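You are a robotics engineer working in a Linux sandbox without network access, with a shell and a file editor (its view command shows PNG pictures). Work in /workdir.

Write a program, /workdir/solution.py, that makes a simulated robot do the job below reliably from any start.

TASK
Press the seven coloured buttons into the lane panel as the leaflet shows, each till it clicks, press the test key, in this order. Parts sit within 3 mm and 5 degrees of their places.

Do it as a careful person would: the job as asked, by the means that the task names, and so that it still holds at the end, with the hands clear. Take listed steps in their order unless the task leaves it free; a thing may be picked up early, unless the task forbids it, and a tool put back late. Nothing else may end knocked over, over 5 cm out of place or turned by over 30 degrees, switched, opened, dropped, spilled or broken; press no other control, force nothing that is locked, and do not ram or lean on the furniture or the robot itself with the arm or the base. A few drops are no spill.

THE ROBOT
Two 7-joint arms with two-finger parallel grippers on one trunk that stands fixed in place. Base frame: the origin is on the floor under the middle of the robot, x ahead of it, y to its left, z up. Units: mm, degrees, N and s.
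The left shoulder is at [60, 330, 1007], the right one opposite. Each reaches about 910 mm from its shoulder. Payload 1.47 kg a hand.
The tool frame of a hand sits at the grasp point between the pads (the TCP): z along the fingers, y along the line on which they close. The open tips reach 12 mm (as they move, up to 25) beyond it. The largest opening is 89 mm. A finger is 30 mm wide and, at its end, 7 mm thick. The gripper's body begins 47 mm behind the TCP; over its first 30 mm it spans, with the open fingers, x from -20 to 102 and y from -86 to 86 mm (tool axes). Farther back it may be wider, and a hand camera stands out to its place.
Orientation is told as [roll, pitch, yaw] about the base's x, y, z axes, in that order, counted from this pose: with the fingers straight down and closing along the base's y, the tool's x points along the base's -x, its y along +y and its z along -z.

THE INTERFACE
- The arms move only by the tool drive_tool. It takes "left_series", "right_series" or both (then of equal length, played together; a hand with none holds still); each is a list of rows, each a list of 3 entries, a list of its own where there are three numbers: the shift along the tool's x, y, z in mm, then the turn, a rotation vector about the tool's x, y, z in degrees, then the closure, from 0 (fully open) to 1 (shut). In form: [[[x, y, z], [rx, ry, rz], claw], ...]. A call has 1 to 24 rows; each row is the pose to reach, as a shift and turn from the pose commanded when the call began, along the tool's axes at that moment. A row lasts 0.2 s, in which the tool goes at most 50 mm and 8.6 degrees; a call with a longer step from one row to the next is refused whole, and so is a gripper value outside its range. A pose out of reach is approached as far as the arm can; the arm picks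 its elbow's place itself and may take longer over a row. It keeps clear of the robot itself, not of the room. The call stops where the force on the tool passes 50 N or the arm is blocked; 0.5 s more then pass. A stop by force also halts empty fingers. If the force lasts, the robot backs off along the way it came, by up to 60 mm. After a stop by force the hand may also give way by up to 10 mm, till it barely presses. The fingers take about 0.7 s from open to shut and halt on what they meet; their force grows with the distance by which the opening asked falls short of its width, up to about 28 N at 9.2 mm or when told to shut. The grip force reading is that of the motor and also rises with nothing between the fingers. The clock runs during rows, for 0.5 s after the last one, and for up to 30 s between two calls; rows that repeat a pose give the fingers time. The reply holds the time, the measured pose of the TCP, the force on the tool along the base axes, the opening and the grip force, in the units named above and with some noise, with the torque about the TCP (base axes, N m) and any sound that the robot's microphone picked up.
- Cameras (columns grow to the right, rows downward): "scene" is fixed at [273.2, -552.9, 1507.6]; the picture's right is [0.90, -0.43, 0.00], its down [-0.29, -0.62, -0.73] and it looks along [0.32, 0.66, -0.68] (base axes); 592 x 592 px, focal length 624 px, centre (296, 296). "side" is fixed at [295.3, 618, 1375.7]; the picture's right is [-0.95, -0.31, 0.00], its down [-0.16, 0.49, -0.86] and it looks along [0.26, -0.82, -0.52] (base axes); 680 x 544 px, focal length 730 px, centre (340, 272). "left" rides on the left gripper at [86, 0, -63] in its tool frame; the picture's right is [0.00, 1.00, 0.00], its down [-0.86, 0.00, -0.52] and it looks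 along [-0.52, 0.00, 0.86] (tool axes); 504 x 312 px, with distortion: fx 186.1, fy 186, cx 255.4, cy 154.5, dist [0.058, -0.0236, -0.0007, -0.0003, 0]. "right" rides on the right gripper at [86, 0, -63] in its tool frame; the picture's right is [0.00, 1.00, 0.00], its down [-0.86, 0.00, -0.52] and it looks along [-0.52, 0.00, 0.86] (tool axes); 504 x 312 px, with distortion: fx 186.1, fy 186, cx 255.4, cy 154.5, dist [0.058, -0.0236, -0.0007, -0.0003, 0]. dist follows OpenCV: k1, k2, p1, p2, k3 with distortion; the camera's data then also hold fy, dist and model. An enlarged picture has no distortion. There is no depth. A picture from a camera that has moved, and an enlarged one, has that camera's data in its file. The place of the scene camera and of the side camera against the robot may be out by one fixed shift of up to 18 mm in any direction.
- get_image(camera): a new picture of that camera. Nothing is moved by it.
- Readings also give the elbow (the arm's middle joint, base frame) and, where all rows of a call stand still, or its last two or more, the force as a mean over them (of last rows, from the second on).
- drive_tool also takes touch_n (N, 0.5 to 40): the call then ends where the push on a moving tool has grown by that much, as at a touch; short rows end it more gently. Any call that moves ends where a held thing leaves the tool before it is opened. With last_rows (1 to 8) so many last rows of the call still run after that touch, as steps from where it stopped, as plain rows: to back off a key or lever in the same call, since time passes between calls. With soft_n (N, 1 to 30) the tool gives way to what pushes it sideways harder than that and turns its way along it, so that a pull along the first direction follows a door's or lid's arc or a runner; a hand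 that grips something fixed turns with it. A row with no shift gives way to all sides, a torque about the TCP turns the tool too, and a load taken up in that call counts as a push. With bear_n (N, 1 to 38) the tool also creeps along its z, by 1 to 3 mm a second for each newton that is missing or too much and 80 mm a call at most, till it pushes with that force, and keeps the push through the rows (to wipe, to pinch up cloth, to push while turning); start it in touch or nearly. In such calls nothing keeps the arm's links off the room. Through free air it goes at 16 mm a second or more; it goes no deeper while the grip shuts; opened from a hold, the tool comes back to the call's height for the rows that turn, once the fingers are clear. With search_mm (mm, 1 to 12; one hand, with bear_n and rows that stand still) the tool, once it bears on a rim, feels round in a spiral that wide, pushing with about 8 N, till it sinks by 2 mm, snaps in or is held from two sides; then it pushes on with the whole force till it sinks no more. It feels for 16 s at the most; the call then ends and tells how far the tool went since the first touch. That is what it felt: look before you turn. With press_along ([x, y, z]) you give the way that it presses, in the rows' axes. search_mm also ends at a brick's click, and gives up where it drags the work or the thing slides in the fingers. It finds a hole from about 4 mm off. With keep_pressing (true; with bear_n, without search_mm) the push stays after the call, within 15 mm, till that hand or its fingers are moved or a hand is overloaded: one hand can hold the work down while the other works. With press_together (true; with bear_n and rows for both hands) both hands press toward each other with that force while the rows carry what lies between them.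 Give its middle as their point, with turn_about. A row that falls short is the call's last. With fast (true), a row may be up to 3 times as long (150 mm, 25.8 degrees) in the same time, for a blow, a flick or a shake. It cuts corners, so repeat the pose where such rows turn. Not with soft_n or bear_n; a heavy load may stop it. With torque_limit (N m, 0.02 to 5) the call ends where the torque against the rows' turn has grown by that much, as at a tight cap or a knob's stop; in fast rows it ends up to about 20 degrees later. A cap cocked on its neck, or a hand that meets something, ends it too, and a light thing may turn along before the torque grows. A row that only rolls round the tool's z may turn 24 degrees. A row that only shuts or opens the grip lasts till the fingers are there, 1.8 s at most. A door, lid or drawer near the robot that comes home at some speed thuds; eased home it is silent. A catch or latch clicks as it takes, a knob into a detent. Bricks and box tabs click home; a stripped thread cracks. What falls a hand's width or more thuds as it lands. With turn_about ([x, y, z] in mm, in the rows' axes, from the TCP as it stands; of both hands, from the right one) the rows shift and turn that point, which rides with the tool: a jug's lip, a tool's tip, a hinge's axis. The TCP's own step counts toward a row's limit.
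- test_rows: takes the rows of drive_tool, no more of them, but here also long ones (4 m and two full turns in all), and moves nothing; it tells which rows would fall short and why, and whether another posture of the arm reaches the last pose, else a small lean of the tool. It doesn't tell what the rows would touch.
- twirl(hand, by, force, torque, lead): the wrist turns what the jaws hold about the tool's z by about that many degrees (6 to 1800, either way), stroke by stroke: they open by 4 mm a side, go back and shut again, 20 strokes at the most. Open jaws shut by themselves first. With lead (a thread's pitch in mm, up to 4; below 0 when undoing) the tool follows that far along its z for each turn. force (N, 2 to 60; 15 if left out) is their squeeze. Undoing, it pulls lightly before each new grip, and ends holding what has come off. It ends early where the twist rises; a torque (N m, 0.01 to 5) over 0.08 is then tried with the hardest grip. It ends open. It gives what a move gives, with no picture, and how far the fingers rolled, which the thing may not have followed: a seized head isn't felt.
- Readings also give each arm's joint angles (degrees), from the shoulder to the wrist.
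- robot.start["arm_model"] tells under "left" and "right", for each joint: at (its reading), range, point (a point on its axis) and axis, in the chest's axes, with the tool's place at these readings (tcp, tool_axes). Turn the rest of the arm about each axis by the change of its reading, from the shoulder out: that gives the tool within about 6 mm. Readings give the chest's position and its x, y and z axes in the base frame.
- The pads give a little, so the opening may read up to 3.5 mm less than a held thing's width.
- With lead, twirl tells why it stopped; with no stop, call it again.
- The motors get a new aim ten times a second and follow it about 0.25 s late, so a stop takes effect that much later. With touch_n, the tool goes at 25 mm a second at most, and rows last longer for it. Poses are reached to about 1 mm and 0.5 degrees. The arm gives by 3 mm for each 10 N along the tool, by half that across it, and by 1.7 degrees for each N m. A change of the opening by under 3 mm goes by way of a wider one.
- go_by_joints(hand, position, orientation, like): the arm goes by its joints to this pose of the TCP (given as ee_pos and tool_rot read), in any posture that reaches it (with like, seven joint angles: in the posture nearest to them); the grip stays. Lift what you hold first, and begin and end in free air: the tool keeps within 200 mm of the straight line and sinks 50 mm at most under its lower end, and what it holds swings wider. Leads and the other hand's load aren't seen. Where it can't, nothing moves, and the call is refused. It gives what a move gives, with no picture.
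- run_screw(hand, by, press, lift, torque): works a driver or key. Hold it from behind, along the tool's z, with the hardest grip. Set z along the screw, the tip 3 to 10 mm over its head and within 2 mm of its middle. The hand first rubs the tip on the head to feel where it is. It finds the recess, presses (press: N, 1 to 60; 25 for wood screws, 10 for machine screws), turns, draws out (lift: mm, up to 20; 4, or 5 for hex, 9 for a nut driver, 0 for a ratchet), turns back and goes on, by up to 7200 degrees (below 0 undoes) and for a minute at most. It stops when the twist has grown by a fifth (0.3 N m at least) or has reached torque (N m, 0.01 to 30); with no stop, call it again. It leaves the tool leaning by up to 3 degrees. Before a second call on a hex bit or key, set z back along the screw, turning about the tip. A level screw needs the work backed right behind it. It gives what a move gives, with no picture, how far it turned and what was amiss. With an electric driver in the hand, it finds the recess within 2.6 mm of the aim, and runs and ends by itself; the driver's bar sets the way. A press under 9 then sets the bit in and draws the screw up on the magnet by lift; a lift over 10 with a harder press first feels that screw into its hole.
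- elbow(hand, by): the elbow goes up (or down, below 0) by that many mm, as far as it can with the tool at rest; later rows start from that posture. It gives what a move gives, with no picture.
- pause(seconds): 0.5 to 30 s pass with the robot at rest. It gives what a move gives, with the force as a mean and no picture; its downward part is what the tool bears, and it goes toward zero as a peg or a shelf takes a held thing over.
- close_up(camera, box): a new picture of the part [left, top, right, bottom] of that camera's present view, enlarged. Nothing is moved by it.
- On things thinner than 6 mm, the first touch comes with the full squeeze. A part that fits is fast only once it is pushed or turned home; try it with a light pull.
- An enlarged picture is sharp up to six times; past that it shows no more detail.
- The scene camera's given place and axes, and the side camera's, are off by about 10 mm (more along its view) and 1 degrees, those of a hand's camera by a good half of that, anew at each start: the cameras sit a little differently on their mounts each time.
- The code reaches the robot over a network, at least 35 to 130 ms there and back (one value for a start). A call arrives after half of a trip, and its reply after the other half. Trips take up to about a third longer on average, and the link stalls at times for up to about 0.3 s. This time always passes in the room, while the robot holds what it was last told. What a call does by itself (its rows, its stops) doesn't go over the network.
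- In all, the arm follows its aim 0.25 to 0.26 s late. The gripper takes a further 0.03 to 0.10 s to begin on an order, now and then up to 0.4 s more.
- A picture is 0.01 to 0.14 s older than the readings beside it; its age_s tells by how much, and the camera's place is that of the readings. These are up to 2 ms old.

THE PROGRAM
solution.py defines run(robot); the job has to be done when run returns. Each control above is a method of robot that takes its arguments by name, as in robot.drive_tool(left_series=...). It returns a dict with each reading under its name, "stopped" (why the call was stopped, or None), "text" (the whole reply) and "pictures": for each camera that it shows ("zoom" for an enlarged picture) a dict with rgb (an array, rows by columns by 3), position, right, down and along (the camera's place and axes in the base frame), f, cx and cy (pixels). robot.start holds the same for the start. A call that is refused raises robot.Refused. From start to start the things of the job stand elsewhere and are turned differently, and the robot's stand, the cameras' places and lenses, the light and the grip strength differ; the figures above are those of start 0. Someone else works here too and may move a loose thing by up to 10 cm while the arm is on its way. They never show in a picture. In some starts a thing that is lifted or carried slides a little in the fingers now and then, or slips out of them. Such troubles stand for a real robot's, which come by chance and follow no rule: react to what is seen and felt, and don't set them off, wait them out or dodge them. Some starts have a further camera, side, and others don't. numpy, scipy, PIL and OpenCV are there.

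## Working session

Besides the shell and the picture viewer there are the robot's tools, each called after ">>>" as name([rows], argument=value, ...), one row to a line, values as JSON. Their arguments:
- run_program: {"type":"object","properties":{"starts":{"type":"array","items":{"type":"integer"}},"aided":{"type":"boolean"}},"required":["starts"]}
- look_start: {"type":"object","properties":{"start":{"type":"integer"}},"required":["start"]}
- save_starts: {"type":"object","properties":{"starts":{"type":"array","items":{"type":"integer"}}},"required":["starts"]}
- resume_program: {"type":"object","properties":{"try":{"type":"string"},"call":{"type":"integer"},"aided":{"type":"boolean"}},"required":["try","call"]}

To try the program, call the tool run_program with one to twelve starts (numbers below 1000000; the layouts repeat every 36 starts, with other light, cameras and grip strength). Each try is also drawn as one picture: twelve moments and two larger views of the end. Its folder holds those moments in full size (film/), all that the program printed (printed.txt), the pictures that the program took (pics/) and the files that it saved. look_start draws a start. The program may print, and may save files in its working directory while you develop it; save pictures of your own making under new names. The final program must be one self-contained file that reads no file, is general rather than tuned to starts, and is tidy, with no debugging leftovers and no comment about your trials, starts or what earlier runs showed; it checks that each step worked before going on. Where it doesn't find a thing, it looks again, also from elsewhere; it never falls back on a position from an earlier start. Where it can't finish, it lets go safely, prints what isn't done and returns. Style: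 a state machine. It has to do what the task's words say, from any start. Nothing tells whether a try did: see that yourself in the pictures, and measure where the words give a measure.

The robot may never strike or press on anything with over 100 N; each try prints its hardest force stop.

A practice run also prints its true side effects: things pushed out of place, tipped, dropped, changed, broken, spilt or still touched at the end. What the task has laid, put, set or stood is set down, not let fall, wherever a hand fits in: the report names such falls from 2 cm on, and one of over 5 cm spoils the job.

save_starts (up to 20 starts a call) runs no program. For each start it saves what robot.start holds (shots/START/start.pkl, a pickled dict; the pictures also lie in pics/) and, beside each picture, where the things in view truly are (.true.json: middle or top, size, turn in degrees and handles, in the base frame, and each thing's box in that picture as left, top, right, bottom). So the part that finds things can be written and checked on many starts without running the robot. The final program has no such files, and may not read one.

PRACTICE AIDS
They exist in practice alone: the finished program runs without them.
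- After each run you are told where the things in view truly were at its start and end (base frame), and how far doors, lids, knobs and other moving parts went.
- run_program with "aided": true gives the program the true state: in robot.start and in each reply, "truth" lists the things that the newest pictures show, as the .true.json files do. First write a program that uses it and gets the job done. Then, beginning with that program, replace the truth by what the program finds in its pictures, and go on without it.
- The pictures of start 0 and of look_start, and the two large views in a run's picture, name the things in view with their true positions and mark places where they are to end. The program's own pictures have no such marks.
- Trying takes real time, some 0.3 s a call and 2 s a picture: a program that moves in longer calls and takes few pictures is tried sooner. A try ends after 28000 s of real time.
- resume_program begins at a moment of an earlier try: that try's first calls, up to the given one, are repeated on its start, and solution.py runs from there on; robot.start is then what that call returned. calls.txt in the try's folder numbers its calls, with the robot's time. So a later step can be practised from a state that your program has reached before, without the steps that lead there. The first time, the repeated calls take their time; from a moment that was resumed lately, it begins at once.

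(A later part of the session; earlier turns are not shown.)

```bash
cd /workdir; cat mine/p1_motion.py
```

```text
class Hand:
    """One arm, with its latest readings."""

    def __init__(self, robot, side):
        self.robot, self.side = robot, side
        self.way = 1 if side == "right" else -1
        self.shoulder = np.add(robot.start["chest position"], robot.start["arm_model"][side]["point"][0])
        self.asked_gap = FULL_GAP
        self.mount = None
        self.read(robot.start)
        self.aim = self.pose

    def read(self, reply):
        axes = Rotation.from_euler("xyz", reply[self.side + "_tool_rot"], degrees=True).as_matrix()
        self.pose = frame(axes @ DOWN, reply[self.side + "_ee_pos"])
        self.gap = reply[self.side + "_finger_gap"]
        self.force = np.array(reply[self.side + "_force"])
        self.stopped = reply["stopped"]
        self.heard = str(reply.get("heard", ""))

    def coordinates(self, pose):
        """Position, lean and roll of a pose, the roll counted within the wrist's range."""
        lean = swing(-UP, pose[:3, 2])
        rolled = (turn(lean) @ DOWN).T @ pose[:3, :3]
        roll = math.degrees(math.atan2(rolled[1, 0], rolled[0, 0]))
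        return np.r_[pose[:3, 3], lean[:2], self.way * ((self.way * roll + 30) % 360 - 30)]

    def slack(self, pose):
        """How far the arm is from being stretched at a pose; below 0 it is out of reach."""
        to_wrist = pose[:3, 3] - 247 * pose[:3, 2] - self.shoulder
        along = to_wrist @ pose[:3, 2]
        across = np.linalg.norm(to_wrist - along * pose[:3, 2])
        return 635 - math.hypot(along, across - 76)

    def suits(self, pose):
        place = self.coordinates(pose)
        return self.slack(pose) > 0 and -5 <= self.way * place[5] <= 310 - np.linalg.norm(place[3:5])

    def between(self, poses, step, turn_step):
        """Poses along the way from the first of the poses through the others."""
        way = []
        for a, b in itertools.pairwise(map(self.coordinates, poses)):
            turning = np.linalg.norm((b - a)[3:5]) + abs(b[5] - a[5])
            count = max(1, math.ceil(np.linalg.norm((b - a)[:3]) / step), math.ceil(turning / turn_step))
            way += [frame(attitude(*c[3:]), c[:3]) for c in np.linspace(a, b, count + 1)[1:]]
        return way

    def rows(self, poses):
        steps = [np.linalg.inv(self.aim) @ pose for pose in poses]
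        closure = 1 - self.asked_gap / FULL_GAP
        return {self.side + "_series": [[s[:3, 3].tolist(), turn_vector(s[:3, :3]).tolist(), closure] for s in steps]}

    def can_go(self, *poses):
        way = self.between([self.aim, *poses], 1000, 70)
        return "fall short" not in self.robot.test_rows(**self.rows(way[:24]))["text"]

    def go(self, *poses, step=40, **options):
        """Drive through the poses; tells whether nothing stopped the arm."""
        way = self.between([self.aim, *poses], step, 8)
        for first in range(0, len(way), 20):
            part = way[first:first + 20]
            self.read(self.robot.drive_tool(**self.rows(part + part[-1:] * 2), **options))
            self.aim = self.pose if self.stopped else part[-1]
            if self.stopped:
                return False
        return True

    def set_gap(self, gap):
        self.asked_gap = gap
        self.go(self.aim)

    def rest(self):
        self.read(self.robot.pause(seconds=0.5))


def hand_points(gap):
    """Points on the hand's surface (tool frame), with the distance that each should keep."""
    half = gap / 2
    parts = [((-37, 37), (-50, 50), (-160, -85), 18, 6), ((-26, 26), (-51, 51), (-85, -45), 13, 5),
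             ((-56, -30), (-18, 18), (-120, -76), 13, 6), ((72, 110), (-18, 18), (-102, -58), 13, 6),
             ((35, 72), (-6, 6), (-125, -88), 13, 6), ((-42, 42), (-42, 42), (-230, -160), 28, 8),
             ((-75, 75), (-75, 75), (-300, -235), 38, 8)]
    for side in (1, -1):
        parts += [((-15, 15), (side * half, side * (half + 7)), (-17, TIP), 7, 0),
                  ((-8, 8), (side * (half + 7), side * (half + 13)), (-25, 17), 8, 0),
                  ((-14, 14), (side * half, side * (half + 20)), (-45, -17), 10, 1),
                  ((-7, 7), (side * (half + 20), side * (half + 50)), (-70, -32), 14, 2)]
    clouds = []
    for *spans, spacing, margin in parts:
        ticks = [np.linspace(a, b, math.ceil(abs(b - a) / spacing) + 1) for a, b in spans]
        grid = np.array(list(itertools.product(*ticks)))
        skin = grid[((grid == grid.min(0)) | (grid == grid.max(0))).any(1)]
        clouds.append(np.c_[skin, np.full(len(skin), margin)])
    return np.vstack(clouds)


def button_points(pose):
    """Points on a button's surface, in the same form."""
    ring = np.array([(math.cos(a), math.sin(a), 0) for a in np.arange(8) * math.pi / 4])
    points = np.vstack([ring * radius + UP * height for radius, height in ((8, -18), (12, 0), (12, 15))])
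    return np.c_[apply(pose, points), np.zeros(len(points))]


class World:
    """The table and what stands on it, as rounded boxes: (pose, half sizes, rounding)."""

    def __init__(self, panel):
        self.panel = panel
        self.table = panel[2, 3] - PANEL_HEIGHT
        right = unit(panel[:3, 0] * [1, 1, 0])
        self.site = frame(np.c_[np.cross(UP, right), -right, UP], [*panel[:2, 3], self.table])
        self.solids = {"face": (panel @ shift(0, 7, -6), (134, 82, 6), 0),
                       "case": (panel @ shift(0, 7, -22), (130, 78, 12), 0),
                       "stand": (self.site @ shift(38, 0, 40), (40, 118, 40), 0),
                       "foot": (self.site @ shift(20, 0, 2), (62, 125, 2), 0),
                       "lugs": (self.site @ shift(35, 0, 3), (12, 148, 3), 0),
                       "key": (panel @ shift(*KEY) @ shift(0, 0, -5), (12, 12, 5), 0)}
        self.buttons = {}

    def room(self, poses, points, skip=()):
        """The least distance that points riding on any of the poses have to spare."""
        cloud = np.vstack([apply(pose, points[:, :3]) for pose in poses])
        margin = np.tile(points[:, 3], len(poses))
        least = np.inf if "table" in skip else (cloud[:, 2] - self.table - margin).min()
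        buttons = {colour: (pose, (5, 5, 11), 8) for colour, pose in self.buttons.items()}
        for name, (pose, half, rounding) in {**self.solids, **buttons}.items():
            if name not in skip:
                out = np.abs((cloud - pose[:3, 3]) @ pose[:3, :3]) - half
                distance = np.linalg.norm(np.maximum(out, 0), axis=1) + np.minimum(out.max(1), 0)
                least = min(least, (distance - rounding - margin).min())
        return least

    def route(self, hand, start, goal, points, skip=()):
        """Poses that lead clear of everything from start to goal, as low as may be, or None."""
        def raised(pose, height):
            return shift(0, 0, max(0, self.table + height - pose[2, 3])) @ pose

        def before_panel(pose, height):
            place = apply(np.linalg.inv(self.site), pose[:3, 3])
            return frame(pose[:3, :3], apply(self.site, [min(place[0], -130), place[1], max(place[2], height)]))

        needed = min(12, self.room([start, goal], points, skip) - 1)
        options = [[], [before_panel(start, 0)], [before_panel(goal, 0)], [before_panel(start, 130)]]
        for height in (160, 230, 300):
            options += [[raised(start, height)], [raised(start, height), raised(goal, height)],
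                        [raised(start, height), before_panel(start, height), before_panel(goal, height)]]
        for vias in options:
            way = hand.between([start, *vias, goal], 15, 8)
            if min(map(hand.slack, way)) > -10 and self.room(way, points, skip) >= needed:
                return [*vias, goal]
        return None


def viewpoint(axes, target, distance, ray=16):
    """The tool pose whose camera sees the target, `ray` degrees off the fingers' direction."""
    direction = np.array([-math.sin(math.radians(ray)), 0, math.cos(math.radians(ray))])
    return frame(axes, target - axes @ (LENS + distance * direction))
```

```bash
cd /workdir; cat mine/collect.py; cat mine/mont.py
```

```text
import pickle, time
LOG=open('log.txt','w')
def log(*a): print(*a,file=LOG,flush=True)
def run(robot):
    np.set_printoptions(precision=1,suppress=True,linewidth=200)
    TR={}; DATA=[]
    def upd(r):
        seen=[]
        for t in r.get('truth',[]):
            o=TR.get(t['name']); TR[t['name']]=t; seen.append(t['name'])
            if o and ('lane' in t['name'] or 'holder' in t['name']) and t['name']!=held[0] and np.linalg.norm(np.subtract(o['centre'],t['centre']))>2: log('  MOVED',t['name'],o['centre'],t['centre'],t['tilt'],'hand',cur[0].pose[:3,3] if cur[0] else None)
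        return seen
    held=[None]; cur=[None]
    upd(robot.start)
    def pic(h,tag,box=None):
        r=robot.close_up(camera=h.side,box=[int(v) for v in box]) if box is not None else robot.get_image(camera=h.side)
        seen=upd(r); p=list(r['pictures'].values())[0]
        DATA.append(dict(tag=tag,side=h.side,pic=p,pose=h.pose.copy(),gap=h.gap,truth=dict(TR),seen=seen))
    def pix(h,P):
        c=robot.start['pictures'][h.side]; q=apply(np.linalg.inv(h.pose),P)-LENS
        z=q@[-.517,0,.856]; return np.array([c['cx']+c['f']*q[1]/z,c['cy']+c['f']*(q@[-.856,0,-.517])/z]),c['f']/z
    def around(h,tag,P,half):
        u,s=pix(h,P); w=half*s
        pic(h,tag,[max(0,u[0]-w*1.6),max(0,u[1]-w),min(504,u[0]+w*1.6),min(312,u[1]+w)])
    key=np.array(TR['test key']['centre'])
    s,c=np.sin(np.radians(55)),np.cos(np.radians(55))
    A=np.c_[[0,-1,0],[c,0,s],[-s,0,c]]
    panel=frame(A,key+A@[-90,30,-4]); W=World(panel)
    hands={k:Hand(robot,k) for k in ('left','right')}
    def park(h): return frame(attitude(0,-15,h.way*30),[330,-h.way*470,1120])
    def sync():
        for col in LEAFLET:
            t=TR.get(col+' lane button')
            if t and held[0]!=t['name']: W.buttons[col]=frame(turn([0,-55,0]) if t['tilt']==55 else np.eye(3),t['centre'])
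        if 'button holder' in TR:
            t=TR['button holder']; W.solids['holder']=(frame(turn([0,0,t['yaw']]),t['centre']),(52,100,12),0)
        if 'leaflet' in TR:
            t=TR['leaflet']; W.solids['leaflet']=(frame(turn([0,0,t['yaw']+90]),t['centre'])@shift(-30,0,0)@frame(turn([0,-63,0])),(150,212,3),0)
    def travel(h,goal,pts,skip=()):
        rt=W.route(h,h.aim,goal,pts,skip)
        if rt is None: log('  NO ROUTE',h.coordinates(h.pose),h.coordinates(goal)); return False
        if not h.can_go(*rt): log('  CANNOT',h.coordinates(h.pose),h.coordinates(goal),len(rt),h.slack(goal)); return False
        ok=h.go(*rt)
        if not ok: log('  STOP',h.stopped,h.heard)
        e=np.linalg.inv(goal)@h.pose
        if np.linalg.norm(e[:3,3])>1.8: log('  err',e[:3,3],turn_vector(e[:3,:3]))
        return ok
    def use(h):
        if cur[0] is not h and cur[0] is not None: travel(cur[0],park(cur[0]),hand_points(40))
        cur[0]=h
    try:
        for h in hands.values():
            h.asked_gap=0; h.go(frame(attitude(0,-15,0),h.aim[:3,3])); pic(h,'search')
        for h in hands.values():
            if h.side==('left' if key[1]<90 else 'right'): h.go(park(h))
        main=hands['right' if key[1]<90 else 'left']; h=main; use(h); P0=hand_points(0); P40=hand_points(40)
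        sync()
        for lx,ly,roll in [(0,-22,10),(-h.way*-15,-42,95),(0,-60,180)]:
            T=viewpoint(attitude(lx,ly,h.way*roll),panel[:3,3],230)
            if travel(h,T,P0): around(h,'cal',panel[:3,3],125 if roll==95 else 85)
        for x,y in [(-90,10),(-25,-170),(-25,-320)]:
            best=None
            for roll in (90,):
                T=viewpoint(attitude(0,0,h.way*roll)@turn([0,16,0]),apply(W.site,[x,y,0]),340)
                if travel(h,T,P0): pic(h,'survey',[100,0,410,192]); pic(h,'wide')
        log({k:(v['centre'],v.get('yaw'),v.get('tilt'),v.get('size'),v.get('foot_top_z')) for k,v in TR.items() if k=='leaflet'},key)
        for i,col in enumerate(LEAFLET):
            sync(); name=col+' lane button'; t=TR[name]; B=frame(origin=t['centre'])
            hole=panel@shift(*HOLES[i]); opts=[]
            for h in hands.values():
                ins=[hole@shift(0,0,30)@frame(DOWN@turn([0,0,r])) for r in range(0,360,15)]
                ins=[T for T in ins if h.suits(T)]
                if not ins: continue
                for yaw in range(0,360,15):
                    T=B@shift(0,0,29)@frame(DOWN@turn([0,0,yaw]))
                    if h.suits(T) and h.suits(shift(0,0,60)@T):
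                        rm=W.room([T,T@shift(0,0,-30),T@shift(0,0,-60)],P40,skip=(col,))
                        if rm>2 or (t['tilt']>10 and W.room([T@shift(0,0,-45)],P40,skip=(col,))>2): opts.append((abs(h.way*h.coordinates(T)[5]-160)/30-min(rm,15)+8*(h is not cur[0]),h,T,ins))
            if not opts: log(col,'no plan',t['centre']); continue
            _,h,T,ins=min(opts,key=lambda o:o[0]); use(h); h.asked_gap=40
            V=viewpoint(T[:3,:3],B[:3,3],175,0)
            if not travel(h,V,P40): continue
            around(h,'top '+col,B[:3,3],50)
            if not travel(h,T@shift(0,0,-45),P40): continue
            around(h,'pre '+col,B[:3,3],45)
            if TR[name]['tilt']>10: continue
            if np.linalg.norm(np.subtract(TR[name]['centre'],t['centre']))>2: log(col,'moved; skipped'); continue
            if not h.go(T,step=15,touch_n=4): log('  touch on descent',h.stopped)
            held[0]=name
            h.set_gap(0); G=np.linalg.inv(h.pose)@B; G[1,3]=0; g0=h.gap
            ok=h.go(shift(0,0,60)@h.aim,step=20)
            pts=np.vstack([hand_points(24),button_points(G)])
            ins=[I for I in ins if W.room([I@shift(0,0,-5)],hand_points(40),skip=(col,))>2]
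            I=min(ins,key=lambda I:abs(h.coordinates(I)[5]-h.coordinates(T)[5])*.3+abs(h.way*h.coordinates(I)[5]-170))
            seat=frame(I[:3,:3]@G[:3,:3],hole[:3,3]+hole[:3,2])@np.linalg.inv(G)
            if not ok: log('  lift stop',h.stopped,h.heard)
            ok=ok and travel(h,seat@shift(0,0,-50),pts,skip=(col,))
            pic(h,'held '+col,[205,135,305,215])
            rel=apply(np.linalg.inv(h.pose),TR[name]['centre'])
            log(col,h.side,'gap',g0,h.gap,robot.pause(seconds=.5)[h.side+'_grip_force'],'G',G[:3,3],'true',rel,TR[name]['tilt'],'roll',h.coordinates(T)[5].round(),h.coordinates(I)[5].round(),h.heard)
            if not ok or h.gap<10:
                held[0]=None; h.set_gap(40); pic(h,'lost '+col); log('  lost',TR[name]); continue
            h.go(seat@shift(0,0,-24)); e1=(np.linalg.inv(seat)@h.pose)[:3,3]
            r=h.go(seat@shift(0,0,8),step=4,touch_n=16)
            d=(np.linalg.inv(seat)@h.pose)[:3,3]; log('   push',e1,d,h.heard,h.force)
            if d[2]<-10:
                h.go(h.aim@shift(0,0,-2))
                r=robot.drive_tool(**h.rows([h.aim]*2),bear_n=15,search_mm=6); h.read(r); h.aim=h.pose
                log('   search',(np.linalg.inv(seat)@h.pose)[:3,3],h.heard,h.stopped)
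            h.set_gap(40); h.go(h.aim@shift(0,0,-45))
            around(h,'seated '+col,hole[:3,3],45); held[0]=None
            log('   end',apply(np.linalg.inv(hole),TR[name]['centre']),TR[name]['tilt'])
        sync(); h=cur[0]; h.asked_gap=0
        K=panel@shift(*KEY)@shift(0,0,24.5)@frame(DOWN@turn([0,0,270]))
        K=min([K@frame(turn([0,0,r])) for r in range(0,360,15)],key=lambda T:abs(h.way*h.coordinates(T)[5]-180))
        if travel(h,K@shift(0,0,-25),P40):
            around(h,'key0',apply(panel,KEY),45)
            h.go(K@shift(0,0,-4))
            for z in (4.5,):
                h.go(K@shift(0,0,z)); h.rest() if 0 else None
                log('key',(np.linalg.inv(K)@h.pose)[:3,3],round(h.force@panel[:3,2],1),h.heard)
                if h.force@panel[:3,2]>10: break
            h.go(K@shift(0,0,-25)); log('back',h.heard)
            around(h,'key2',apply(panel,KEY),45)
    finally:
        pickle.dump(DATA,open('data.pkl','wb'))
import sys
from PIL import Image, ImageDraw
out=sys.argv[1]; cols=int(sys.argv[2]); w=int(sys.argv[3]); fs=sys.argv[4:]
ims=[]
for f in fs:
    im=Image.open(f).convert('RGB'); im=im.resize((w,int(im.height*w/im.width)),Image.LANCZOS)
    ImageDraw.Draw(im).text((3,3),'/'.join(f.split('/')[-3::2])[-34:],fill=(255,255,0)); ims.append(im)
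rows=[ims[i:i+cols] for i in range(0,len(ims),cols)]
H=sum(max(i.height for i in r) for r in rows)
W=Image.new('RGB',(w*cols,H)); y=0
for r in rows:
    for k,i in enumerate(r): W.paste(i,(k*w,y))
    y+=max(i.height for i in r)
W.save(out)
```

```bash
cd /workdir; for s in 47 58 41 50 31415 15 500011 29 13 20; do echo "=== $s"; cat runs/011_start$s/log.txt | cut -c1-260; done
```

```text
=== 47
  err [-0.7  0.2  1.7] [ 0.1 -0.  -0.1]
  err [-2.  -2.2  0.8] [ 0.1 -0.  -0.1]
{'leaflet': ([810.0, 210.0, 873.0], -85.0, 0, [420.0, 193.0, 265.0], [740.0, 1005.0])} [542. 110. 811.]
red left gap 23.8 23.8 27.7 G [-0.2  0.  28.7] true [-0.2 -0.1 29.4] 55 roll -165.0 -165.0 
   push [ -0.3  -0.3 -24. ] [-0.5 -0.2  0.9] snap [-1.3 -1.4  0.7]
   end [ 0.  -0.3  0.6] 55
  err [ 0.4  2.7 -1. ] [-0.2 -0.   0.1]
  err [2.  1.3 0.4] [-0.3 -0.2 -0. ]
white left gap 24.0 23.5 28.0 G [-1.8  0.  29.5] true [-1.8  0.2 29.5] 55 roll -150.0 -165.0 
   push [  1.6   0.2 -23.3] [-0.1 -0.2  0.9] snap [-1.2  0.1  0.5]
   end [ 0.  -0.3  0.6] 55
green no plan [760.0, -43.0, 758.0]
  err [-2.2 -0.7  0.5] [ 0.2 -0.1 -0.1]
  err [1.2 1.1 2. ] [ 0.2 -0.1 -0.1]
yellow left gap 23.7 23.7 28.0 G [-0.9  0.  27.3] true [-0.3  0.1 27.4] 55 roll -165.0 -165.0 
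   push [  1.6   0.6 -22.8] [-0.7 -0.1  0.8] snap [-6.   1.9  0.7]
   end [ 0.  -0.3  0.6] 55
blue no plan [564.0, 47.0, 758.0]
black left gap 23.5 23.5 27.8 G [-0.6  0.  29.4] true [-0.8 -0.1 29.6] 55 roll -165.0 -165.0 
   push [ -0.7  -0.5 -23.6] [-0.3 -0.2  0.5] snap [-1.   0.5  0.1]
   end [0.  0.1 0.4] 55
  STOP stopped in row 9 (left hand): the force on the tool passed its limit at 50 N (the readings are from after the stop); the commanded pose is now the measured one 
  err [-70.  -19.7   3.6] [ 11.8  10.  -11.2]
  err [0.1 0.5 2. ] [-0.4 -0.1 -0.1]
key [-1.   1.   3.7] 11.3 click
back 
=== 58
  err [ 1.5 -0.7  1.3] [-0.  -0.1  0.1]
{'leaflet': ([804.0, 131.0, 873.0], -90.0, 0, [420.0, 193.0, 265.0], [740.0, 1005.0])} [542. 210. 811.]
  err [ 14.4  -2.6 -11.2] [1.7 0.1 2. ]
  STOP stopped in row 3 (left hand): the force on the tool passed its limit at 50 N (the readings are from after the stop); the commanded pose is now the measured one 
  err [-66.9  -2.5 -47. ] [ 3.1 -0.6  0.1]
  err [ 3.7 -0.9  1. ] [ 0.3 -0.4 -0.6]
  CANNOT [ 559.2   21.9  869.     0.5    0.2 -150.6] [ 630.  -20.  832.    0.    0. -150.] 1 37.60730304025333
  err [-0.6 -3.3  0.3] [ 0.1 -0.3 -0.5]
  err [ 0.9 -4.4  1.1] [-0.  -0.3 -0.5]
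  MOVED green lane button [404.0, -51.0, 758.0] [321.0, -47.0, 752.0] 90 hand [408.4 -51.9 830.9]
  err [4.4 1.5 0.1] [ 0.2 -0.2 -0.4]
  err [ 0.9 -1.6 -0.1] [ 0.2 -0.2 -0.3]
  err [-0.8  1.5  0.5] [ 0.4 -0.3 -0.3]
yellow left gap 23.6 23.6 24.9 G [-2.1  0.  29.7] true [-2.2  0.  29.1] 55 roll -165.0 -165.0 
   push [ -0.2   0.1 -22.1] [0.  0.2 1.1] snap [ 0.3  0.5 -2.4]
   end [ 0.  -0.3  0.6] 55
blue no plan [646.0, 120.0, 758.0]
  err [-1.3 -2.3 -2.9] [-0.1  0.3  0. ]
  err [ 1.7 -1.   1.3] [-0.3  0.1  0.1]
black left gap 23.8 23.8 25.0 G [-1.5  0.  28.6] true [-1.1  0.2 28.7] 55 roll -165.0 -165.0 
   push [  1.3  -1.4 -22.4] [  1.5  -0.4 -16.1]  [-0.9  0.8  1. ]
   search [-0.6 -0.4  2.1] snap stopped in row 2 (left hand): it sank and bears again, or is held from two sides; the commanded pose is now the measured one
   end [0.  0.1 0.4] 55
orange no plan [595.0, 121.0, 758.0]
key [-1.8  0.2  3.5] 4.5 click
back 
=== 41
{'leaflet': ([818.0, -61.0, 873.0], -92.0, 0, [420.0, 193.0, 265.0], [740.0, 1005.0])} [542.  10. 811.]
red right gap 24.1 23.8 27.4 G [ 0.4  0.  29.3] true [ 0.5 -0.1 28.8] 55 roll 150.0 165.0 
   push [  0.1   0.8 -23.6] [-0.1 -0.2  0.5] snap [-0.5 -1.1 -0.4]
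   end [ 0.  -0.3  0.6] 55
white right gap 23.9 23.9 27.5 G [ 0.6  0.  28.6] true [ 0.1  0.2 28.5] 51 roll 165.0 165.0 
   push [ -1.   -0.7 -23.5] [-0.1 -0.3  1.4] snap [-0.8  0.   1.7]
   end [ 0.  -0.3  0.6] 55
  STOP stopped in row 14 (right hand): the force on the tool passed its limit at 58 N (the readings are from after the stop); the commanded pose is now the measured one 
  err [25.6  3.3 -1.7] [ 1.   3.5 -0.6]
  err [-1.7 -1.3  1.9] [-0.4  0.3  0. ]
  err [-1.  -0.3  1.6] [-0.4  0.3  0. ]
  err [-1.4  0.3 -1.4] [0.3 0.5 0. ]
yellow right gap 23.8 23.8 27.9 G [ 0.6  0.  28. ] true [ 0.3  0.5 27.9] 55 roll 105.0 165.0 
   push [ -1.1   0.2 -24.2] [ 0.2 -0.1  1.1] snap [0.4 1.1 1.4]
   end [ 0.  -0.3  0.6] 55
blue right gap 24.1 24.1 28.5 G [-0.3  0.  28.6] true [-0.4 -0.4 28.2] 55 roll 135.0 165.0 
   push [ -0.    0.1 -24.6] [-0.2 -0.5  1. ] snap [-0.6  0.4  1. ]
   end [0.  0.1 0.4] 55
  err [-0.9 -1.4 -1.4] [ 0.  -0.1  0. ]
black right gap 23.9 23.9 28.2 G [ 0.1  0.  30.5] true [-0.6  0.2 30.8] 55 roll 165.0 165.0 
   push [ -0.1   0.3 -23.7] [ 0.4 -0.1  1.1] snap [-0.1 -0.4  0.4]
   end [0.  0.1 0.4] 55
orange no plan [641.0, -87.0, 758.0]
key [-0.3 -0.3  3.5] 3.8 click
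back 
=== 50
  err [-0.3 -1.   1.8] [-0.1  0.1 -0.2]
  err [-0.1 -0.7 -1.8] [ 0.1  0.2 -0. ]
  err [-2.3 -0.8  0.3] [-0.1 -0.1 -0.2]
{'leaflet': ([810.0, 86.0, 873.0], -92.0, 0, [420.0, 193.0, 265.0], [740.0, 1005.0])} [542.  60. 811.]
  err [-0.1  1.1 -1.5] [ 0.1 -0.1  0.1]
  err [ 1.5 -2.4 -1.8] [ 0.1 -0.1  0.1]
  err [-2.  -1.5 -1. ] [ 0.   0.1 -0.1]
red right gap 23.8 23.8 27.9 G [-0.8  0.  30.3] true [-0.5 -0.  30.4] 55 roll 165.0 165.0 
   push [ -0.   -0.4 -25.4] [ 0.5 -0.4  0.7] snap [ 0.  -1.5 -0.1]
   end [ 0.  -0.3  0.6] 55
  err [-0.6 -2.3  0.4] [-0.2  0.2  0. ]
  err [ 1.  -0.2  2.5] [0.1 0.  0. ]
white right gap 23.8 23.8 28.2 G [-0.2  0.  27.9] true [-0.5  0.5 27.1] 55 roll 120.0 165.0 
   push [ -0.2  -1.5 -24. ] [ 0.2 -0.3  1.1] snap [ 0.9 -2.7  1.3]
   end [ 0.  -0.3  0.6] 55
  err [-2.6 -1.2 -0.6] [ 0.1 -0.   0. ]
  err [-2.6  0.8 -0.1] [0. 0. 0.]
  err [ 0.3 -2.3  0.2] [-0.   0.2  0.1]
green right gap 23.7 23.7 28.1 G [ 2.3  0.  29.1] true [ 2.4  0.3 29. ] 55 roll 165.0 165.0 
   push [ -0.1  -1.6 -24.7] [  0.4  -1.2 -14.5]  [-0.7 -0.2 -0.6]
   search [-0.2 -0.3  0.8] snap stopped in row 2 (right hand): it sank and bears again, or is held from two sides; the commanded pose is now the measured one
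   end [ 0.  -0.3  0.6] 55
  err [ 0.3  2.8 -0.3] [ 0.1  0.1 -0.1]
  err [-1.8 -1.  -0.4] [ 0.1  0.1 -0.1]
  err [ 1.2  4.8 -1.1] [ 0.3 -0.  -0.2]
yellow right gap 23.9 23.9 28.0 G [ 0.3  0.  28.3] true [ 0.2  0.8 27.8] 55 roll 165.0 165.0 
   push [  0.2   4.3 -24.3] [ 0.3 -0.3  1. ] snap [-0.7 -0.8  0.9]
   end [ 0.  -0.3  0.6] 55
  err [ 0.6 -1.7  3.3] [ 0.   0.  -0.1]
  err [-1.2 -1.4 -0.1] [ 0.2 -0.  -0.2]
blue right gap 24.2 24.2 27.8 G [ 1.1  0.  27.4] true [ 1.   0.1 26.8] 55 roll 165.0 165.0 
   push [ -1.9   1.2 -24.5] [  1.6  -0.7 -14.4]  [-0.5  0.1 -0.2]
   search [ 5.3 -0.7 -5.5]  stopped in row 2 (right hand): it sank and bears again, or is held from two sides; the commanded pose is now the measured one
   end [-1.  -3.2 10.3] 67
  err [ 2.3  0.2 -1.1] [0.3 0.  0.1]
  err [ 2.  -0.9 -1.1] [ 0.2 -0.1 -0. ]
black right gap 23.8 23.8 27.9 G [ 1.6  0.  28.3] true [ 1.2  0.4 27.9] 55 roll 120.0 165.0 
   push [  2.3  -0.6 -23.1] [ 0.2 -0.3  1. ] snap [ 0.2 -1.8 -0.4]
   end [0.  0.1 0.4] 55
  STOP stopped in row 14 (right hand): the force on the tool passed its limit at 52 N (the readings are from after the stop); the commanded pose is now the measured one 
  err [23.5 -0.4  1. ] [-0.   2.3 -2.8]
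  CANNOT [555.5  22.6 869.   -0.    2.3  -2.8] [497.4  60.  842.3   0.  -55.  180. ] 2 245.22936536336465
=== 31415
  err [-1.7 -1.5  0.1] [-0.2 -0.2 -0.1]
  err [ 0.8 -1.7 -1.7] [ 0.  -0.1 -0. ]
{'leaflet': ([844.0, 241.0, 873.0], -85.0, 0, [420.0, 193.0, 265.0], [740.0, 1005.0])} [542. 160. 811.]
  err [-1.3  1.8  0.2] [ 0.1  0.1 -0.1]
  err [-0.6  0.9 -2.5] [ 0.1  0.1 -0.1]
  lift stop stopped in row 5 (left hand): the held thing left the tool; the commanded pose is now the measured one 
red left gap 24.1 0.2 16.1 G [ 0.4  0.  29.7] true [-0.4  0.8 90.3] 0 roll -165.0 -165.0 
  lost {'name': 'red lane button', 'centre': [355.0, -116.0, 758.0], 'size': [24.0, 24.0, 36.0], 'yaw': -69.0, 'tilt': 0, 'foot_top_z': [740.0, 776.0]}
  err [0.1 1.3 1.7] [ 0.1  0.1 -0. ]
  err [0.9 0.4 1.5] [ 0.1  0.1 -0. ]
  err [ 0.4  0.8 -3.3] [-0.2  0.  -0.2]
white left gap 24.0 24.0 19.2 G [ 0.1  0.  28.9] true [ 0.7 -0.1 28.1] 55 roll -165.0 -165.0 
   push [ -0.4   1.  -26. ] [-0.6 -0.2  1. ] snap [-1.9  0.1  0.1]
   end [ 0.  -0.3  0.6] 55
  err [-0.8 -1.8  0.9] [-0.  -0.1 -0.1]
green left gap 24.2 24.0 20.2 G [ 0.3  0.  27. ] true [ 0.2  0.5 27.3] 54 roll -135.0 -165.0 
   push [ -1.7  -1.4 -26.4] [-0.2 -0.2  1.9] snap [-1.2  0.7  1.6]
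   end [ 0.  -0.3  0.6] 55
  STOP stopped in row 10 (left hand): the force on the tool passed its limit at 63 N (the readings are from after the stop); the commanded pose is now the measured one 
  err [-42.5  -8.4 -15.5] [ 11.5  10.1 -10.9]
  err [-3.8  2.3  0.4] [0.1 0.3 0.4]
  err [-2.5  3.7 -0.1] [0.1 0.3 0.4]
  STOP stopped in row 16 (left hand): the held thing left the tool; the commanded pose is now the measured one 
  err [13.1 70.2 -0.8] [-4.2 -8.6 12.6]
blue left gap 23.4 0.0 14.3 G [ 3.8  0.  30.6] true [-28.7  98.6  57.7] 180 roll -90.0 -165.0 
  lost {'name': 'blue lane button', 'centre': [463.0, 195.0, 758.0], 'size': [24.0, 24.0, 36.0], 'yaw': 166.0, 'tilt': 180, 'foot_top_z': [740.0, 776.0]}
  err [-0.7  1.3 -4.5] [0.4 0.  0.2]
  err [ 0.7  1.4 -2.2] [0.3 0.  0.2]
  err [ 3.4  0.7 -1.8] [-0.1  0.1  0.4]
black left gap 23.5 23.5 20.2 G [ 0.3  0.  30.4] true [ 0.9  0.2 30.3] 55 roll -165.0 -165.0 
   push [  1.4   1.6 -26.8] [  1.8   2.1 -16.6]  [-1.4  0.7  0.7]
   search [-0.3 -0.4  1.5] snap stopped in row 2 (left hand): it sank and bears again, or is held from two sides; the commanded pose is now the measured one
   end [0.  0.1 0.4] 55
  err [ 1.  -1.6 -0.3] [-0.1  0.1  0. ]
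  err [-1.8 -0.9 -0.2] [ 0. -0. -0.]
orange left gap 24.2 24.2 19.8 G [-1.2  0.  27.1] true [-1.2  0.3 26.6] 55 roll -105.0 -165.0 
   push [ -1.6   0.3 -23.4] [ -0.4   0.9 -14.8]  [-2.2  0.6  1.8]
   search [ 0.4 -0.1  1.2] snap stopped in row 2 (left hand): it sank and bears again, or is held from two sides; the commanded pose is now the measured one
   end [0.  0.1 0.4] 55
key [-1.1 -0.2  2.8] 3.9 click
back 
=== 15
  err [ 0.5  0.6 -1.7] [-0.   0.1  0.1]
{'leaflet': ([787.0, 15.0, 873.0], -104.0, 0, [420.0, 193.0, 265.0], [740.0, 1005.0])} [542.  10. 811.]
red right gap 23.9 23.9 25.9 G [ 0.5  0.  27.1] true [-0.3 -0.2 27.1] 55 roll 165.0 165.0 
   push [  0.5   0.2 -22.2] [ 0.3 -0.1  0.9] snap [-0.5 -1.2  1.7]
   end [ 0.  -0.3  0.6] 55
  STOP stopped in row 14 (right hand): the force on the tool passed its limit at 50 N (the readings are from after the stop); the commanded pose is now the measured one 
  err [15.5  1.7  1.6] [-0.1  0.4 -0.1]
  err [-1.8  0.1  0.8] [-0.2  0.  -0.1]
green right gap 23.9 23.9 25.7 G [ 0.5  0.  28.7] true [ 0.1  0.1 28.5] 55 roll 135.0 165.0 
   push [  0.6  -0.9 -23.3] [ 0.1 -0.4  1. ] snap [ 0.6 -2.2  1.3]
   end [ 0.  -0.3  0.6] 55
  err [ 0.2 -1.2 -1.8] [ 0.1 -0.2 -0.2]
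  err [ 0.3 -1.5 -1. ] [ 0.2 -0.1 -0.1]
yellow right gap 23.7 23.7 25.9 G [ 0.2  0.  29.9] true [-0.9  0.4 29.4] 55 roll 165.0 165.0 
   push [  0.7  -1.3 -23.8] [ 0.2 -0.2  1.1] snap [-1.7  0.3  0.9]
   end [ 0.  -0.3  0.6] 55
  err [ 1.5 -0.8 -0.6] [0. 0. 0.]
blue right gap 24.0 24.0 25.5 G [ 0.1  0.  28.6] true [ 0.1  0.5 29. ] 55 roll 90.0 165.0 
   push [  0.8  -1.1 -22.4] [ 0.1 -0.3  0.9] snap [-0.3 -1.2  0.4]
   end [0.  0.1 0.4] 55
  err [-1.6 -1.5  0.4] [ 0.3 -0.2  0. ]
black right gap 23.6 23.6 25.7 G [ 0.4  0.  29.1] true [ 0.2  0.1 28.4] 54 roll 210.0 165.0 
   push [ -0.1   1.2 -24.2] [-0.  -0.2  1. ] snap [-0.9 -2.2  0.9]
   end [0.  0.1 0.4] 55
orange right gap 23.3 23.3 26.1 G [-0.2  0.  29.2] true [ 0.3 -0.2 28.5] 55 roll 165.0 165.0 
   push [ -0.7   0.7 -24.5] [-0.3 -0.   1. ] snap [-0.9 -0.1 -0.4]
   end [0.  0.1 0.4] 55
key [-0.4 -1.5  3.1] 2.5 click
back 
=== 500011
  CANNOT [573.2 454.1 988.4   0.1 -22.1 -10. ] [508.5 508.9 939.2 -15.  -42.  -95. ] 1 323.6558885968706
  CANNOT [573.2 454.1 988.4   0.1 -22.1 -10. ] [ 464.3  450.   892.8    0.   -60.  -180. ] 1 454.8385109207288
  CANNOT [573.2 454.1 988.4   0.1 -22.1 -10. ] [522.5 525.3 995.7 -16.    0.  -90. ] 1 121.12076278786787
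  CANNOT [573.2 454.1 988.4   0.1 -22.1 -10. ] [587.5 345.3 995.7 -16.    0.  -90. ] 1 123.23783395894964
  CANNOT [573.2 454.1 988.4   0.1 -22.1 -10. ] [587.5 195.3 995.7 -16.    0.  -90. ] 1 127.83578326077043
{'leaflet': ([900.0, 312.0, 873.0], -91.0, 0, [420.0, 193.0, 265.0], [740.0, 1005.0])} [592. 360. 811.]
  CANNOT [573.2 454.1 988.4   0.1 -22.1 -10. ] [ 296.9  206.3  870.     0.     0.  -165. ] 1 414.22377181006095
  CANNOT [506.4 353.3 846.9   0.   -0.1 -29.9] [ 564.5  480.1  903.2    0.   -55.  -165. ] 1 347.7391999049634
white left gap 23.9 23.9 22.0 G [ 0.3  0.  28.4] true [ 0.5 -0.1 28.9] 0 roll -30.0 -165.0 
  MOVED white lane button [506.0, 353.0, 818.0] [540.0, 302.0, 759.0] 154 hand [506.3 353.4 846.8]
  lost {'name': 'white lane button', 'centre': [540.0, 302.0, 759.0], 'size': [24.0, 24.0, 36.0], 'yaw': -154.0, 'tilt': 154, 'foot_top_z': [737.0, 782.0]}
  CANNOT [506.3 353.4 846.8   0.   -0.1 -29.9] [ 705.   365.5  870.     0.     0.  -120. ] 1 54.439186803536245
  CANNOT [506.3 353.4 846.8   0.   -0.1 -29.9] [ 338.9  103.3  870.     0.     0.  -165. ] 1 330.7878448662436
blue no plan [683.0, 264.0, 758.0]
  CANNOT [506.3 353.4 846.8   0.   -0.1 -29.9] [ 370.9  369.3  870.     0.     0.  -165. ] 1 373.3293308227959
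  CANNOT [506.3 353.4 846.8   0.   -0.1 -29.9] [ 580.   160.5  870.     0.     0.  -120. ] 1 151.2587967939471
  CANNOT [506.3 353.4 846.8   0.   -0.1 -29.9] [ 547.4  360.   842.3    0.   -55.  -180. ] 1 377.97548467308627
=== 29
  err [ 0.1 -1.3  1.6] [-0.1 -0.   0.1]
{'leaflet': ([911.0, 171.0, 873.0], -96.0, 0, [420.0, 193.0, 265.0], [740.0, 1005.0])} [642. 110. 811.]
  err [-1.   2.8 -1. ] [-0.1  0.  -0.2]
red left gap 23.8 23.8 28.2 G [ 0.3  0.  29.5] true [ 0.5 -0.3 29.7] 55 roll -150.0 -165.0 
   push [  0.3   0.3 -23.9] [-0.2 -0.1  0.8] snap [-1.5 -0.8  0.6]
   end [ 0.  -0.3  0.6] 55
white no plan [774.0, -124.0, 758.0]
green no plan [707.0, 35.0, 758.0]
  err [-1.8  0.5  1.4] [ 0.2 -0.2 -0.2]
yellow left gap 23.9 23.9 28.2 G [ 0.5  0.  28.2] true [ 0.7  0.  28.1] 55 roll -165.0 -165.0 
   push [ -2.1   0.3 -23.3] [-0.4 -0.1  1. ] snap [-0.7  0.7 -0.5]
   end [ 0.  -0.3  0.6] 55
  err [12.3  2.3 -7.6] [-1.3  1.7 -1.6]
  STOP stopped in row 3 (left hand): the held thing left the tool; the commanded pose is now the measured one 
  err [-57.2  -4.4 -34.2] [-0.2  0.2 -0.2]
  err [ 8.  -6.1 -0.4] [ 0.4  1.  -0.4]
  err [ 9.9 -6.  -2.6] [ 0.4  0.8 -0.3]
  err [ 5.4 -8.   5.2] [ 0.2  0.8 -0.1]
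black left gap 23.8 23.8 27.9 G [-10.6   0.   31. ] true [-10.9   0.4  30.9] 54 roll -165.0 -165.0 
   push [  7.   -8.5 -19.1] [  7.   -7.7 -15.7]  [-1.   0.3  0.8]
   search [  7.3 -13.7 -15.4]  None
   end [ -23.  -124.6   79.1] 90
  err [ 1.6 -2.6  0.4] [0.6 0.5 0.2]
  err [ 2.5 -3.4  0.1] [0.6 0.6 0.2]
  err [1.3 0.  3.2] [0.1 0.5 0.3]
orange left gap 23.9 23.9 27.8 G [-2.8  0.  30.4] true [-3.   0.7 30.6] 55 roll -120.0 -165.0 
   push [  1.6   0.6 -21.3] [-0.5 -0.3  1. ] snap [-1.3  1.2 -1.1]
   end [0.  0.1 0.4] 55
  err [ 2.  -1.2  0.3] [-0.2  0.2 -0.5]
key [ 1.8 -0.7  3.2] 3.1 click
back 
=== 13
  err [ 0.2  2.7 -1. ] [-0.  -0.2 -0. ]
  err [2.  0.1 1. ] [ 0.2 -0.1 -0.1]
  err [ 3.4 -0.   2.2] [-0.   0.   0.1]
{'leaflet': ([929.0, 181.0, 873.0], -90.0, 0, [420.0, 193.0, 265.0], [740.0, 1005.0])} [592. 160. 811.]
red no plan [758.0, 83.0, 758.0]
  err [-1.8 -0.2 -1.2] [ 0.1  0.3 -0.1]
  err [ 2.   1.7 -0.3] [0.1 0.  0.1]
white left gap 23.6 23.6 26.7 G [-0.9  0.  29.7] true [-0.7 -0.2 29.5] 55 roll -165.0 -165.0 
   push [  1.5  -1.3 -22.6] [-0.4  0.1  1. ] snap [-1.4 -0.5  0.4]
   end [ 0.  -0.3  0.6] 55
  err [ 0.5 -0.1  2.5] [ 0.   0.1 -0.1]
  err [-0.  -1.5  1.2] [-0.1 -0.4 -0.2]
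green left gap 23.7 23.7 27.1 G [ 1.6  0.  28.8] true [ 2.   0.4 28.5] 55 roll -165.0 -165.0 
   push [ -1.3   0.2 -23.8] [-0.1 -0.1  0.9] snap [0.4 0.1 1.4]
   end [ 0.  -0.3  0.6] 55
yellow no plan [596.0, 74.0, 758.0]
  err [ 0.2 -1.8  1.2] [-0.   0.1  0.1]
  MOVED blue lane button [390.0, 48.0, 758.0] [444.0, 91.0, 752.0] 90 hand [389.2  47.9 831.4]
black no plan [654.0, 71.0, 758.0]
  err [0.4 0.3 2.4] [-0.   0.1  0. ]
  err [ 1.4 -0.2  2.2] [0. 0. 0.]
  err [ 2.   0.9 -2.2] [-0.2 -0.  -0. ]
orange left gap 24.0 24.0 27.0 G [-0.9  0.  28.4] true [-0.2  0.4 28.4] 55 roll -165.0 -165.0 
   push [  0.9  -0.4 -26.5] [-0.7  0.1  0.6] snap [-2.2 -0.7  0.7]
   end [0.  0.1 0.4] 55
  err [-0.6 -1.9  2.3] [-0.  -0.3 -0.1]
key [-1.  -1.5  3.5] 5.6 click
back 
=== 20
{'leaflet': ([879.0, -85.0, 873.0], -97.0, 0, [420.0, 193.0, 265.0], [740.0, 1005.0])} [592. -40. 811.]
red right gap 23.8 23.8 26.9 G [ 0.   0.  28.6] true [-0.1  0.5 28.6] 55 roll 165.0 165.0 
   push [ -0.4  -0.2 -24.9] [-0.2 -0.3  0.5] snap [-0.1  0.7 -0.1]
   end [ 0.  -0.3  0.6] 55
white right gap 23.4 23.4 27.0 G [-0.4  0.  29. ] true [-0.4 -0.  29.1] 55 roll 120.0 165.0 
   push [  0.2   0.1 -23.9] [-0.5 -0.1  0.8] snap [-0.8  0.7  0.5]
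   end [ 0.  -0.3  0.6] 55
green right gap 24.0 24.0 27.8 G [-0.1  0.  29.9] true [-0.4  0.3 29.6] 55 roll 120.0 165.0 
   push [  0.9   0.3 -24.5] [-0.4 -0.4  1. ] snap [-1.1 -1.2 -1.3]
   end [ 0.  -0.3  0.6] 55
yellow right gap 24.2 24.2 26.6 G [ 0.4  0.  29.9] true [ 0.2  0.2 30.1] 55 roll 135.0 165.0 
   push [ -0.3  -0.8 -24.4] [-0.  -0.3  0.8] snap [ 0.4 -0.4  0.6]
   end [ 0.  -0.3  0.6] 55
  CANNOT [ 708.5 -257.7  847.2    0.1   -0.1  120. ] [530.  140.  854.5  -0.  -55.  165. ] 2 162.1210979236498
blue right gap 24.0 24.0 26.9 G [-0.1  0.  28.7] true [-0.6 -0.3 28.2] 0 roll 120.0 165.0 
  MOVED blue lane button [708.0, -258.0, 819.0] [755.0, -293.0, 759.0] 171 hand [ 708.4 -257.6  847.1]
  lost {'name': 'blue lane button', 'centre': [755.0, -293.0, 759.0], 'size': [24.0, 24.0, 36.0], 'yaw': 49.0, 'tilt': 171, 'foot_top_z': [739.0, 779.0]}
black no plan [597.0, -118.0, 758.0]
  MOVED blue lane button [755.0, -293.0, 759.0] [758.0, -295.0, 758.0] 180 hand [ 400.6 -348.   870.4]
orange right gap 23.8 23.8 26.2 G [-0.5  0.  28.8] true [-0.3  0.  28.4] 55 roll 165.0 165.0 
   push [ -1.1   0.1 -24. ] [-0.4 -0.3  0.7] snap [-0.7 -0.4 -0.5]
   end [0.  0.1 0.4] 55
key [-0.5 -0.2  2.6] 3.5 click
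back 
```

View /workdir/start0/pics/000_scene.png

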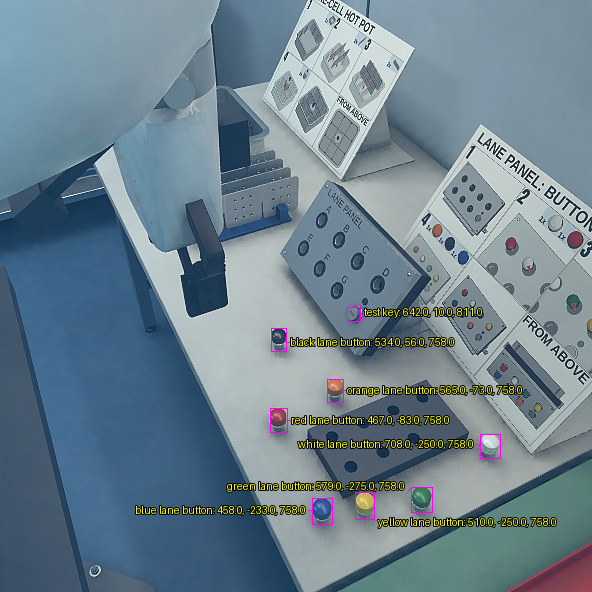

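```bash
cd /workdir; ls runs/011_start50 runs/011_start50/film; tail -20 runs/011_start50/calls.txt | cut -c1-250; echo; cat runs/011_start500011/calls.txt | cut -c1-300 | head -30
```

```text
runs/011_start50:
calls.txt
data.pkl
film
film.png
log.txt
pics
printed.txt
solution.py

runs/011_start50/film:
00_0s.png
01_13s.png
02_32s.png
03_44s.png
04_63s.png
05_74s.png
06_91s.png
07_106s.png
08_126s.png
09_141s.png
10_174s.png
11_192s.png
123 162.0 s close_up
124 162.1 s test_rows
125 163.7 s drive_tool
126 163.8 s close_up
127 166.6 s drive_tool
128 168.2 s drive_tool
129 169.8 s drive_tool
130 170.2 s test_rows
131 174.4 s drive_tool
132 174.6 s close_up
133 175.7 s pause
134 176.9 s drive_tool
135 179.5 s drive_tool
136 180.9 s drive_tool
137 182.3 s drive_tool
138 182.4 s close_up
139 183.2 s test_rows
140 188.2 s drive_tool
141 191.8 s drive_tool
142 192.1 s test_rows

1 1.4 s drive_tool
2 1.6 s get_image
3 3.0 s drive_tool
4 3.2 s get_image
5 6.8 s drive_tool
6 7.0 s test_rows
7 9.7 s drive_tool
8 9.8 s close_up
9 9.9 s test_rows
10 10.2 s test_rows
11 10.3 s test_rows
12 10.5 s test_rows
13 10.7 s test_rows
14 11.1 s test_rows
15 11.5 s test_rows
16 15.6 s drive_tool
17 15.7 s close_up
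18 15.9 s test_rows
19 17.5 s drive_tool
20 17.6 s close_up
21 20.5 s drive_tool
22 21.9 s drive_tool
23 23.6 s drive_tool
24 23.9 s test_rows
25 24.1 s close_up
26 25.2 s pause
27 26.6 s drive_tool
28 26.8 s get_image
29 27.2 s test_rows
30 27.6 s test_rows
```

```bash
cd /workdir; python3 mine/mont.py mine/m.png 2 640 runs/011_start50/film/11_192s.png runs/011_start500011/film/0[123]*.png; cat > mine/t3.py <<'E'
import pickle,numpy as np
s=pickle.load(open('shots/0/start.pkl','rb'))
import json
print(json.dumps(s['arm_model'],default=str)[:3000])
print([k for k in s])
E
python3 mine/t3.py
```

```text
{"left": {"at": [40.91, -10.59, -2.05, 99.94, -0.48, 90.7, -141.09], "range": [[-175.0, 175.0], [-116.0, 118.0], [-175.0, 175.0], [-3.0, 181.0], [-175.0, 175.0], [-95.0, 178.0], [-175.0, 175.0]], "point": [[60.0, 330.0, 0.0], [60.0, 330.0, 0.0], [19.3, 365.3, 288.0], [59.5, 332.9, 297.7], [325.7, 118.8, 379.0], [325.7, 118.8, 379.0], [384.9, 71.3, 282.0]], "axis": [[0.0, 0.0, -1.0], [0.6549, 0.7557, 0.0], [0.1389, -0.1204, -0.983], [0.6279, 0.7782, -0.0066], [-0.7782, 0.6279, -0.0113], [0.6279, 0.7783, 0.0018], [-0.0004, -0.0019, 1.0]], "slides": [false, false, false, false, false, false, false], "tcp": [384.9, 71.6, 132.2], "tool_axes": [[-1.0, -0.0003, -0.0004], [-0.0003, 1.0, 0.0019], [0.0004, 0.0019, -1.0]]}, "right": {"at": [69.9, -30.08, -27.29, 106.15, -13.52, 100.77, -136.76], "range": [[-175.0, 175.0], [-116.0, 118.0], [-175.0, 175.0], [-3.0, 181.0], [-175.0, 175.0], [-95.0, 178.0], [-175.0, 175.0]], "point": [[60.0, -330.0, 0.0], [60.0, -330.0, 0.0], [9.5, -467.9, 253.5], [46.0, -438.3, 276.9], [293.2, -230.5, 415.1], [293.2, -230.5, 415.1], [348.5, -178.4, 318.1]], "axis": [[0.0, 0.0, 1.0], [-0.9391, 0.3436, 0.0], [-0.1722, -0.4707, 0.8653], [-0.6983, 0.6779,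 0.2298], [0.7153, 0.6733, 0.1872], [-0.6855, 0.7281, 0.0002], [0.0001, 0.0003, -1.0]], "slides": [false, false, false, false, false, false, false], "tcp": [348.5, -178.3, 168.3], "tool_axes": [[-1.0, -0.0005, -0.0001], [-0.0005, 1.0, 0.0003], [0.0001, 0.0003, -1.0]]}}
['stopped', 'text', 't', 'left_ee_pos', 'left_tool_rot', 'left_force', 'left_ft_torque', 'left_finger_gap', 'left_grip_force', 'left_joint angles', 'left_elbow', 'right_ee_pos', 'right_tool_rot', 'right_force', 'right_ft_torque', 'right_finger_gap', 'right_grip_force', 'right_joint angles', 'right_elbow', 'chest position', 'chest axes', 'pictures', 'arm_model']
```

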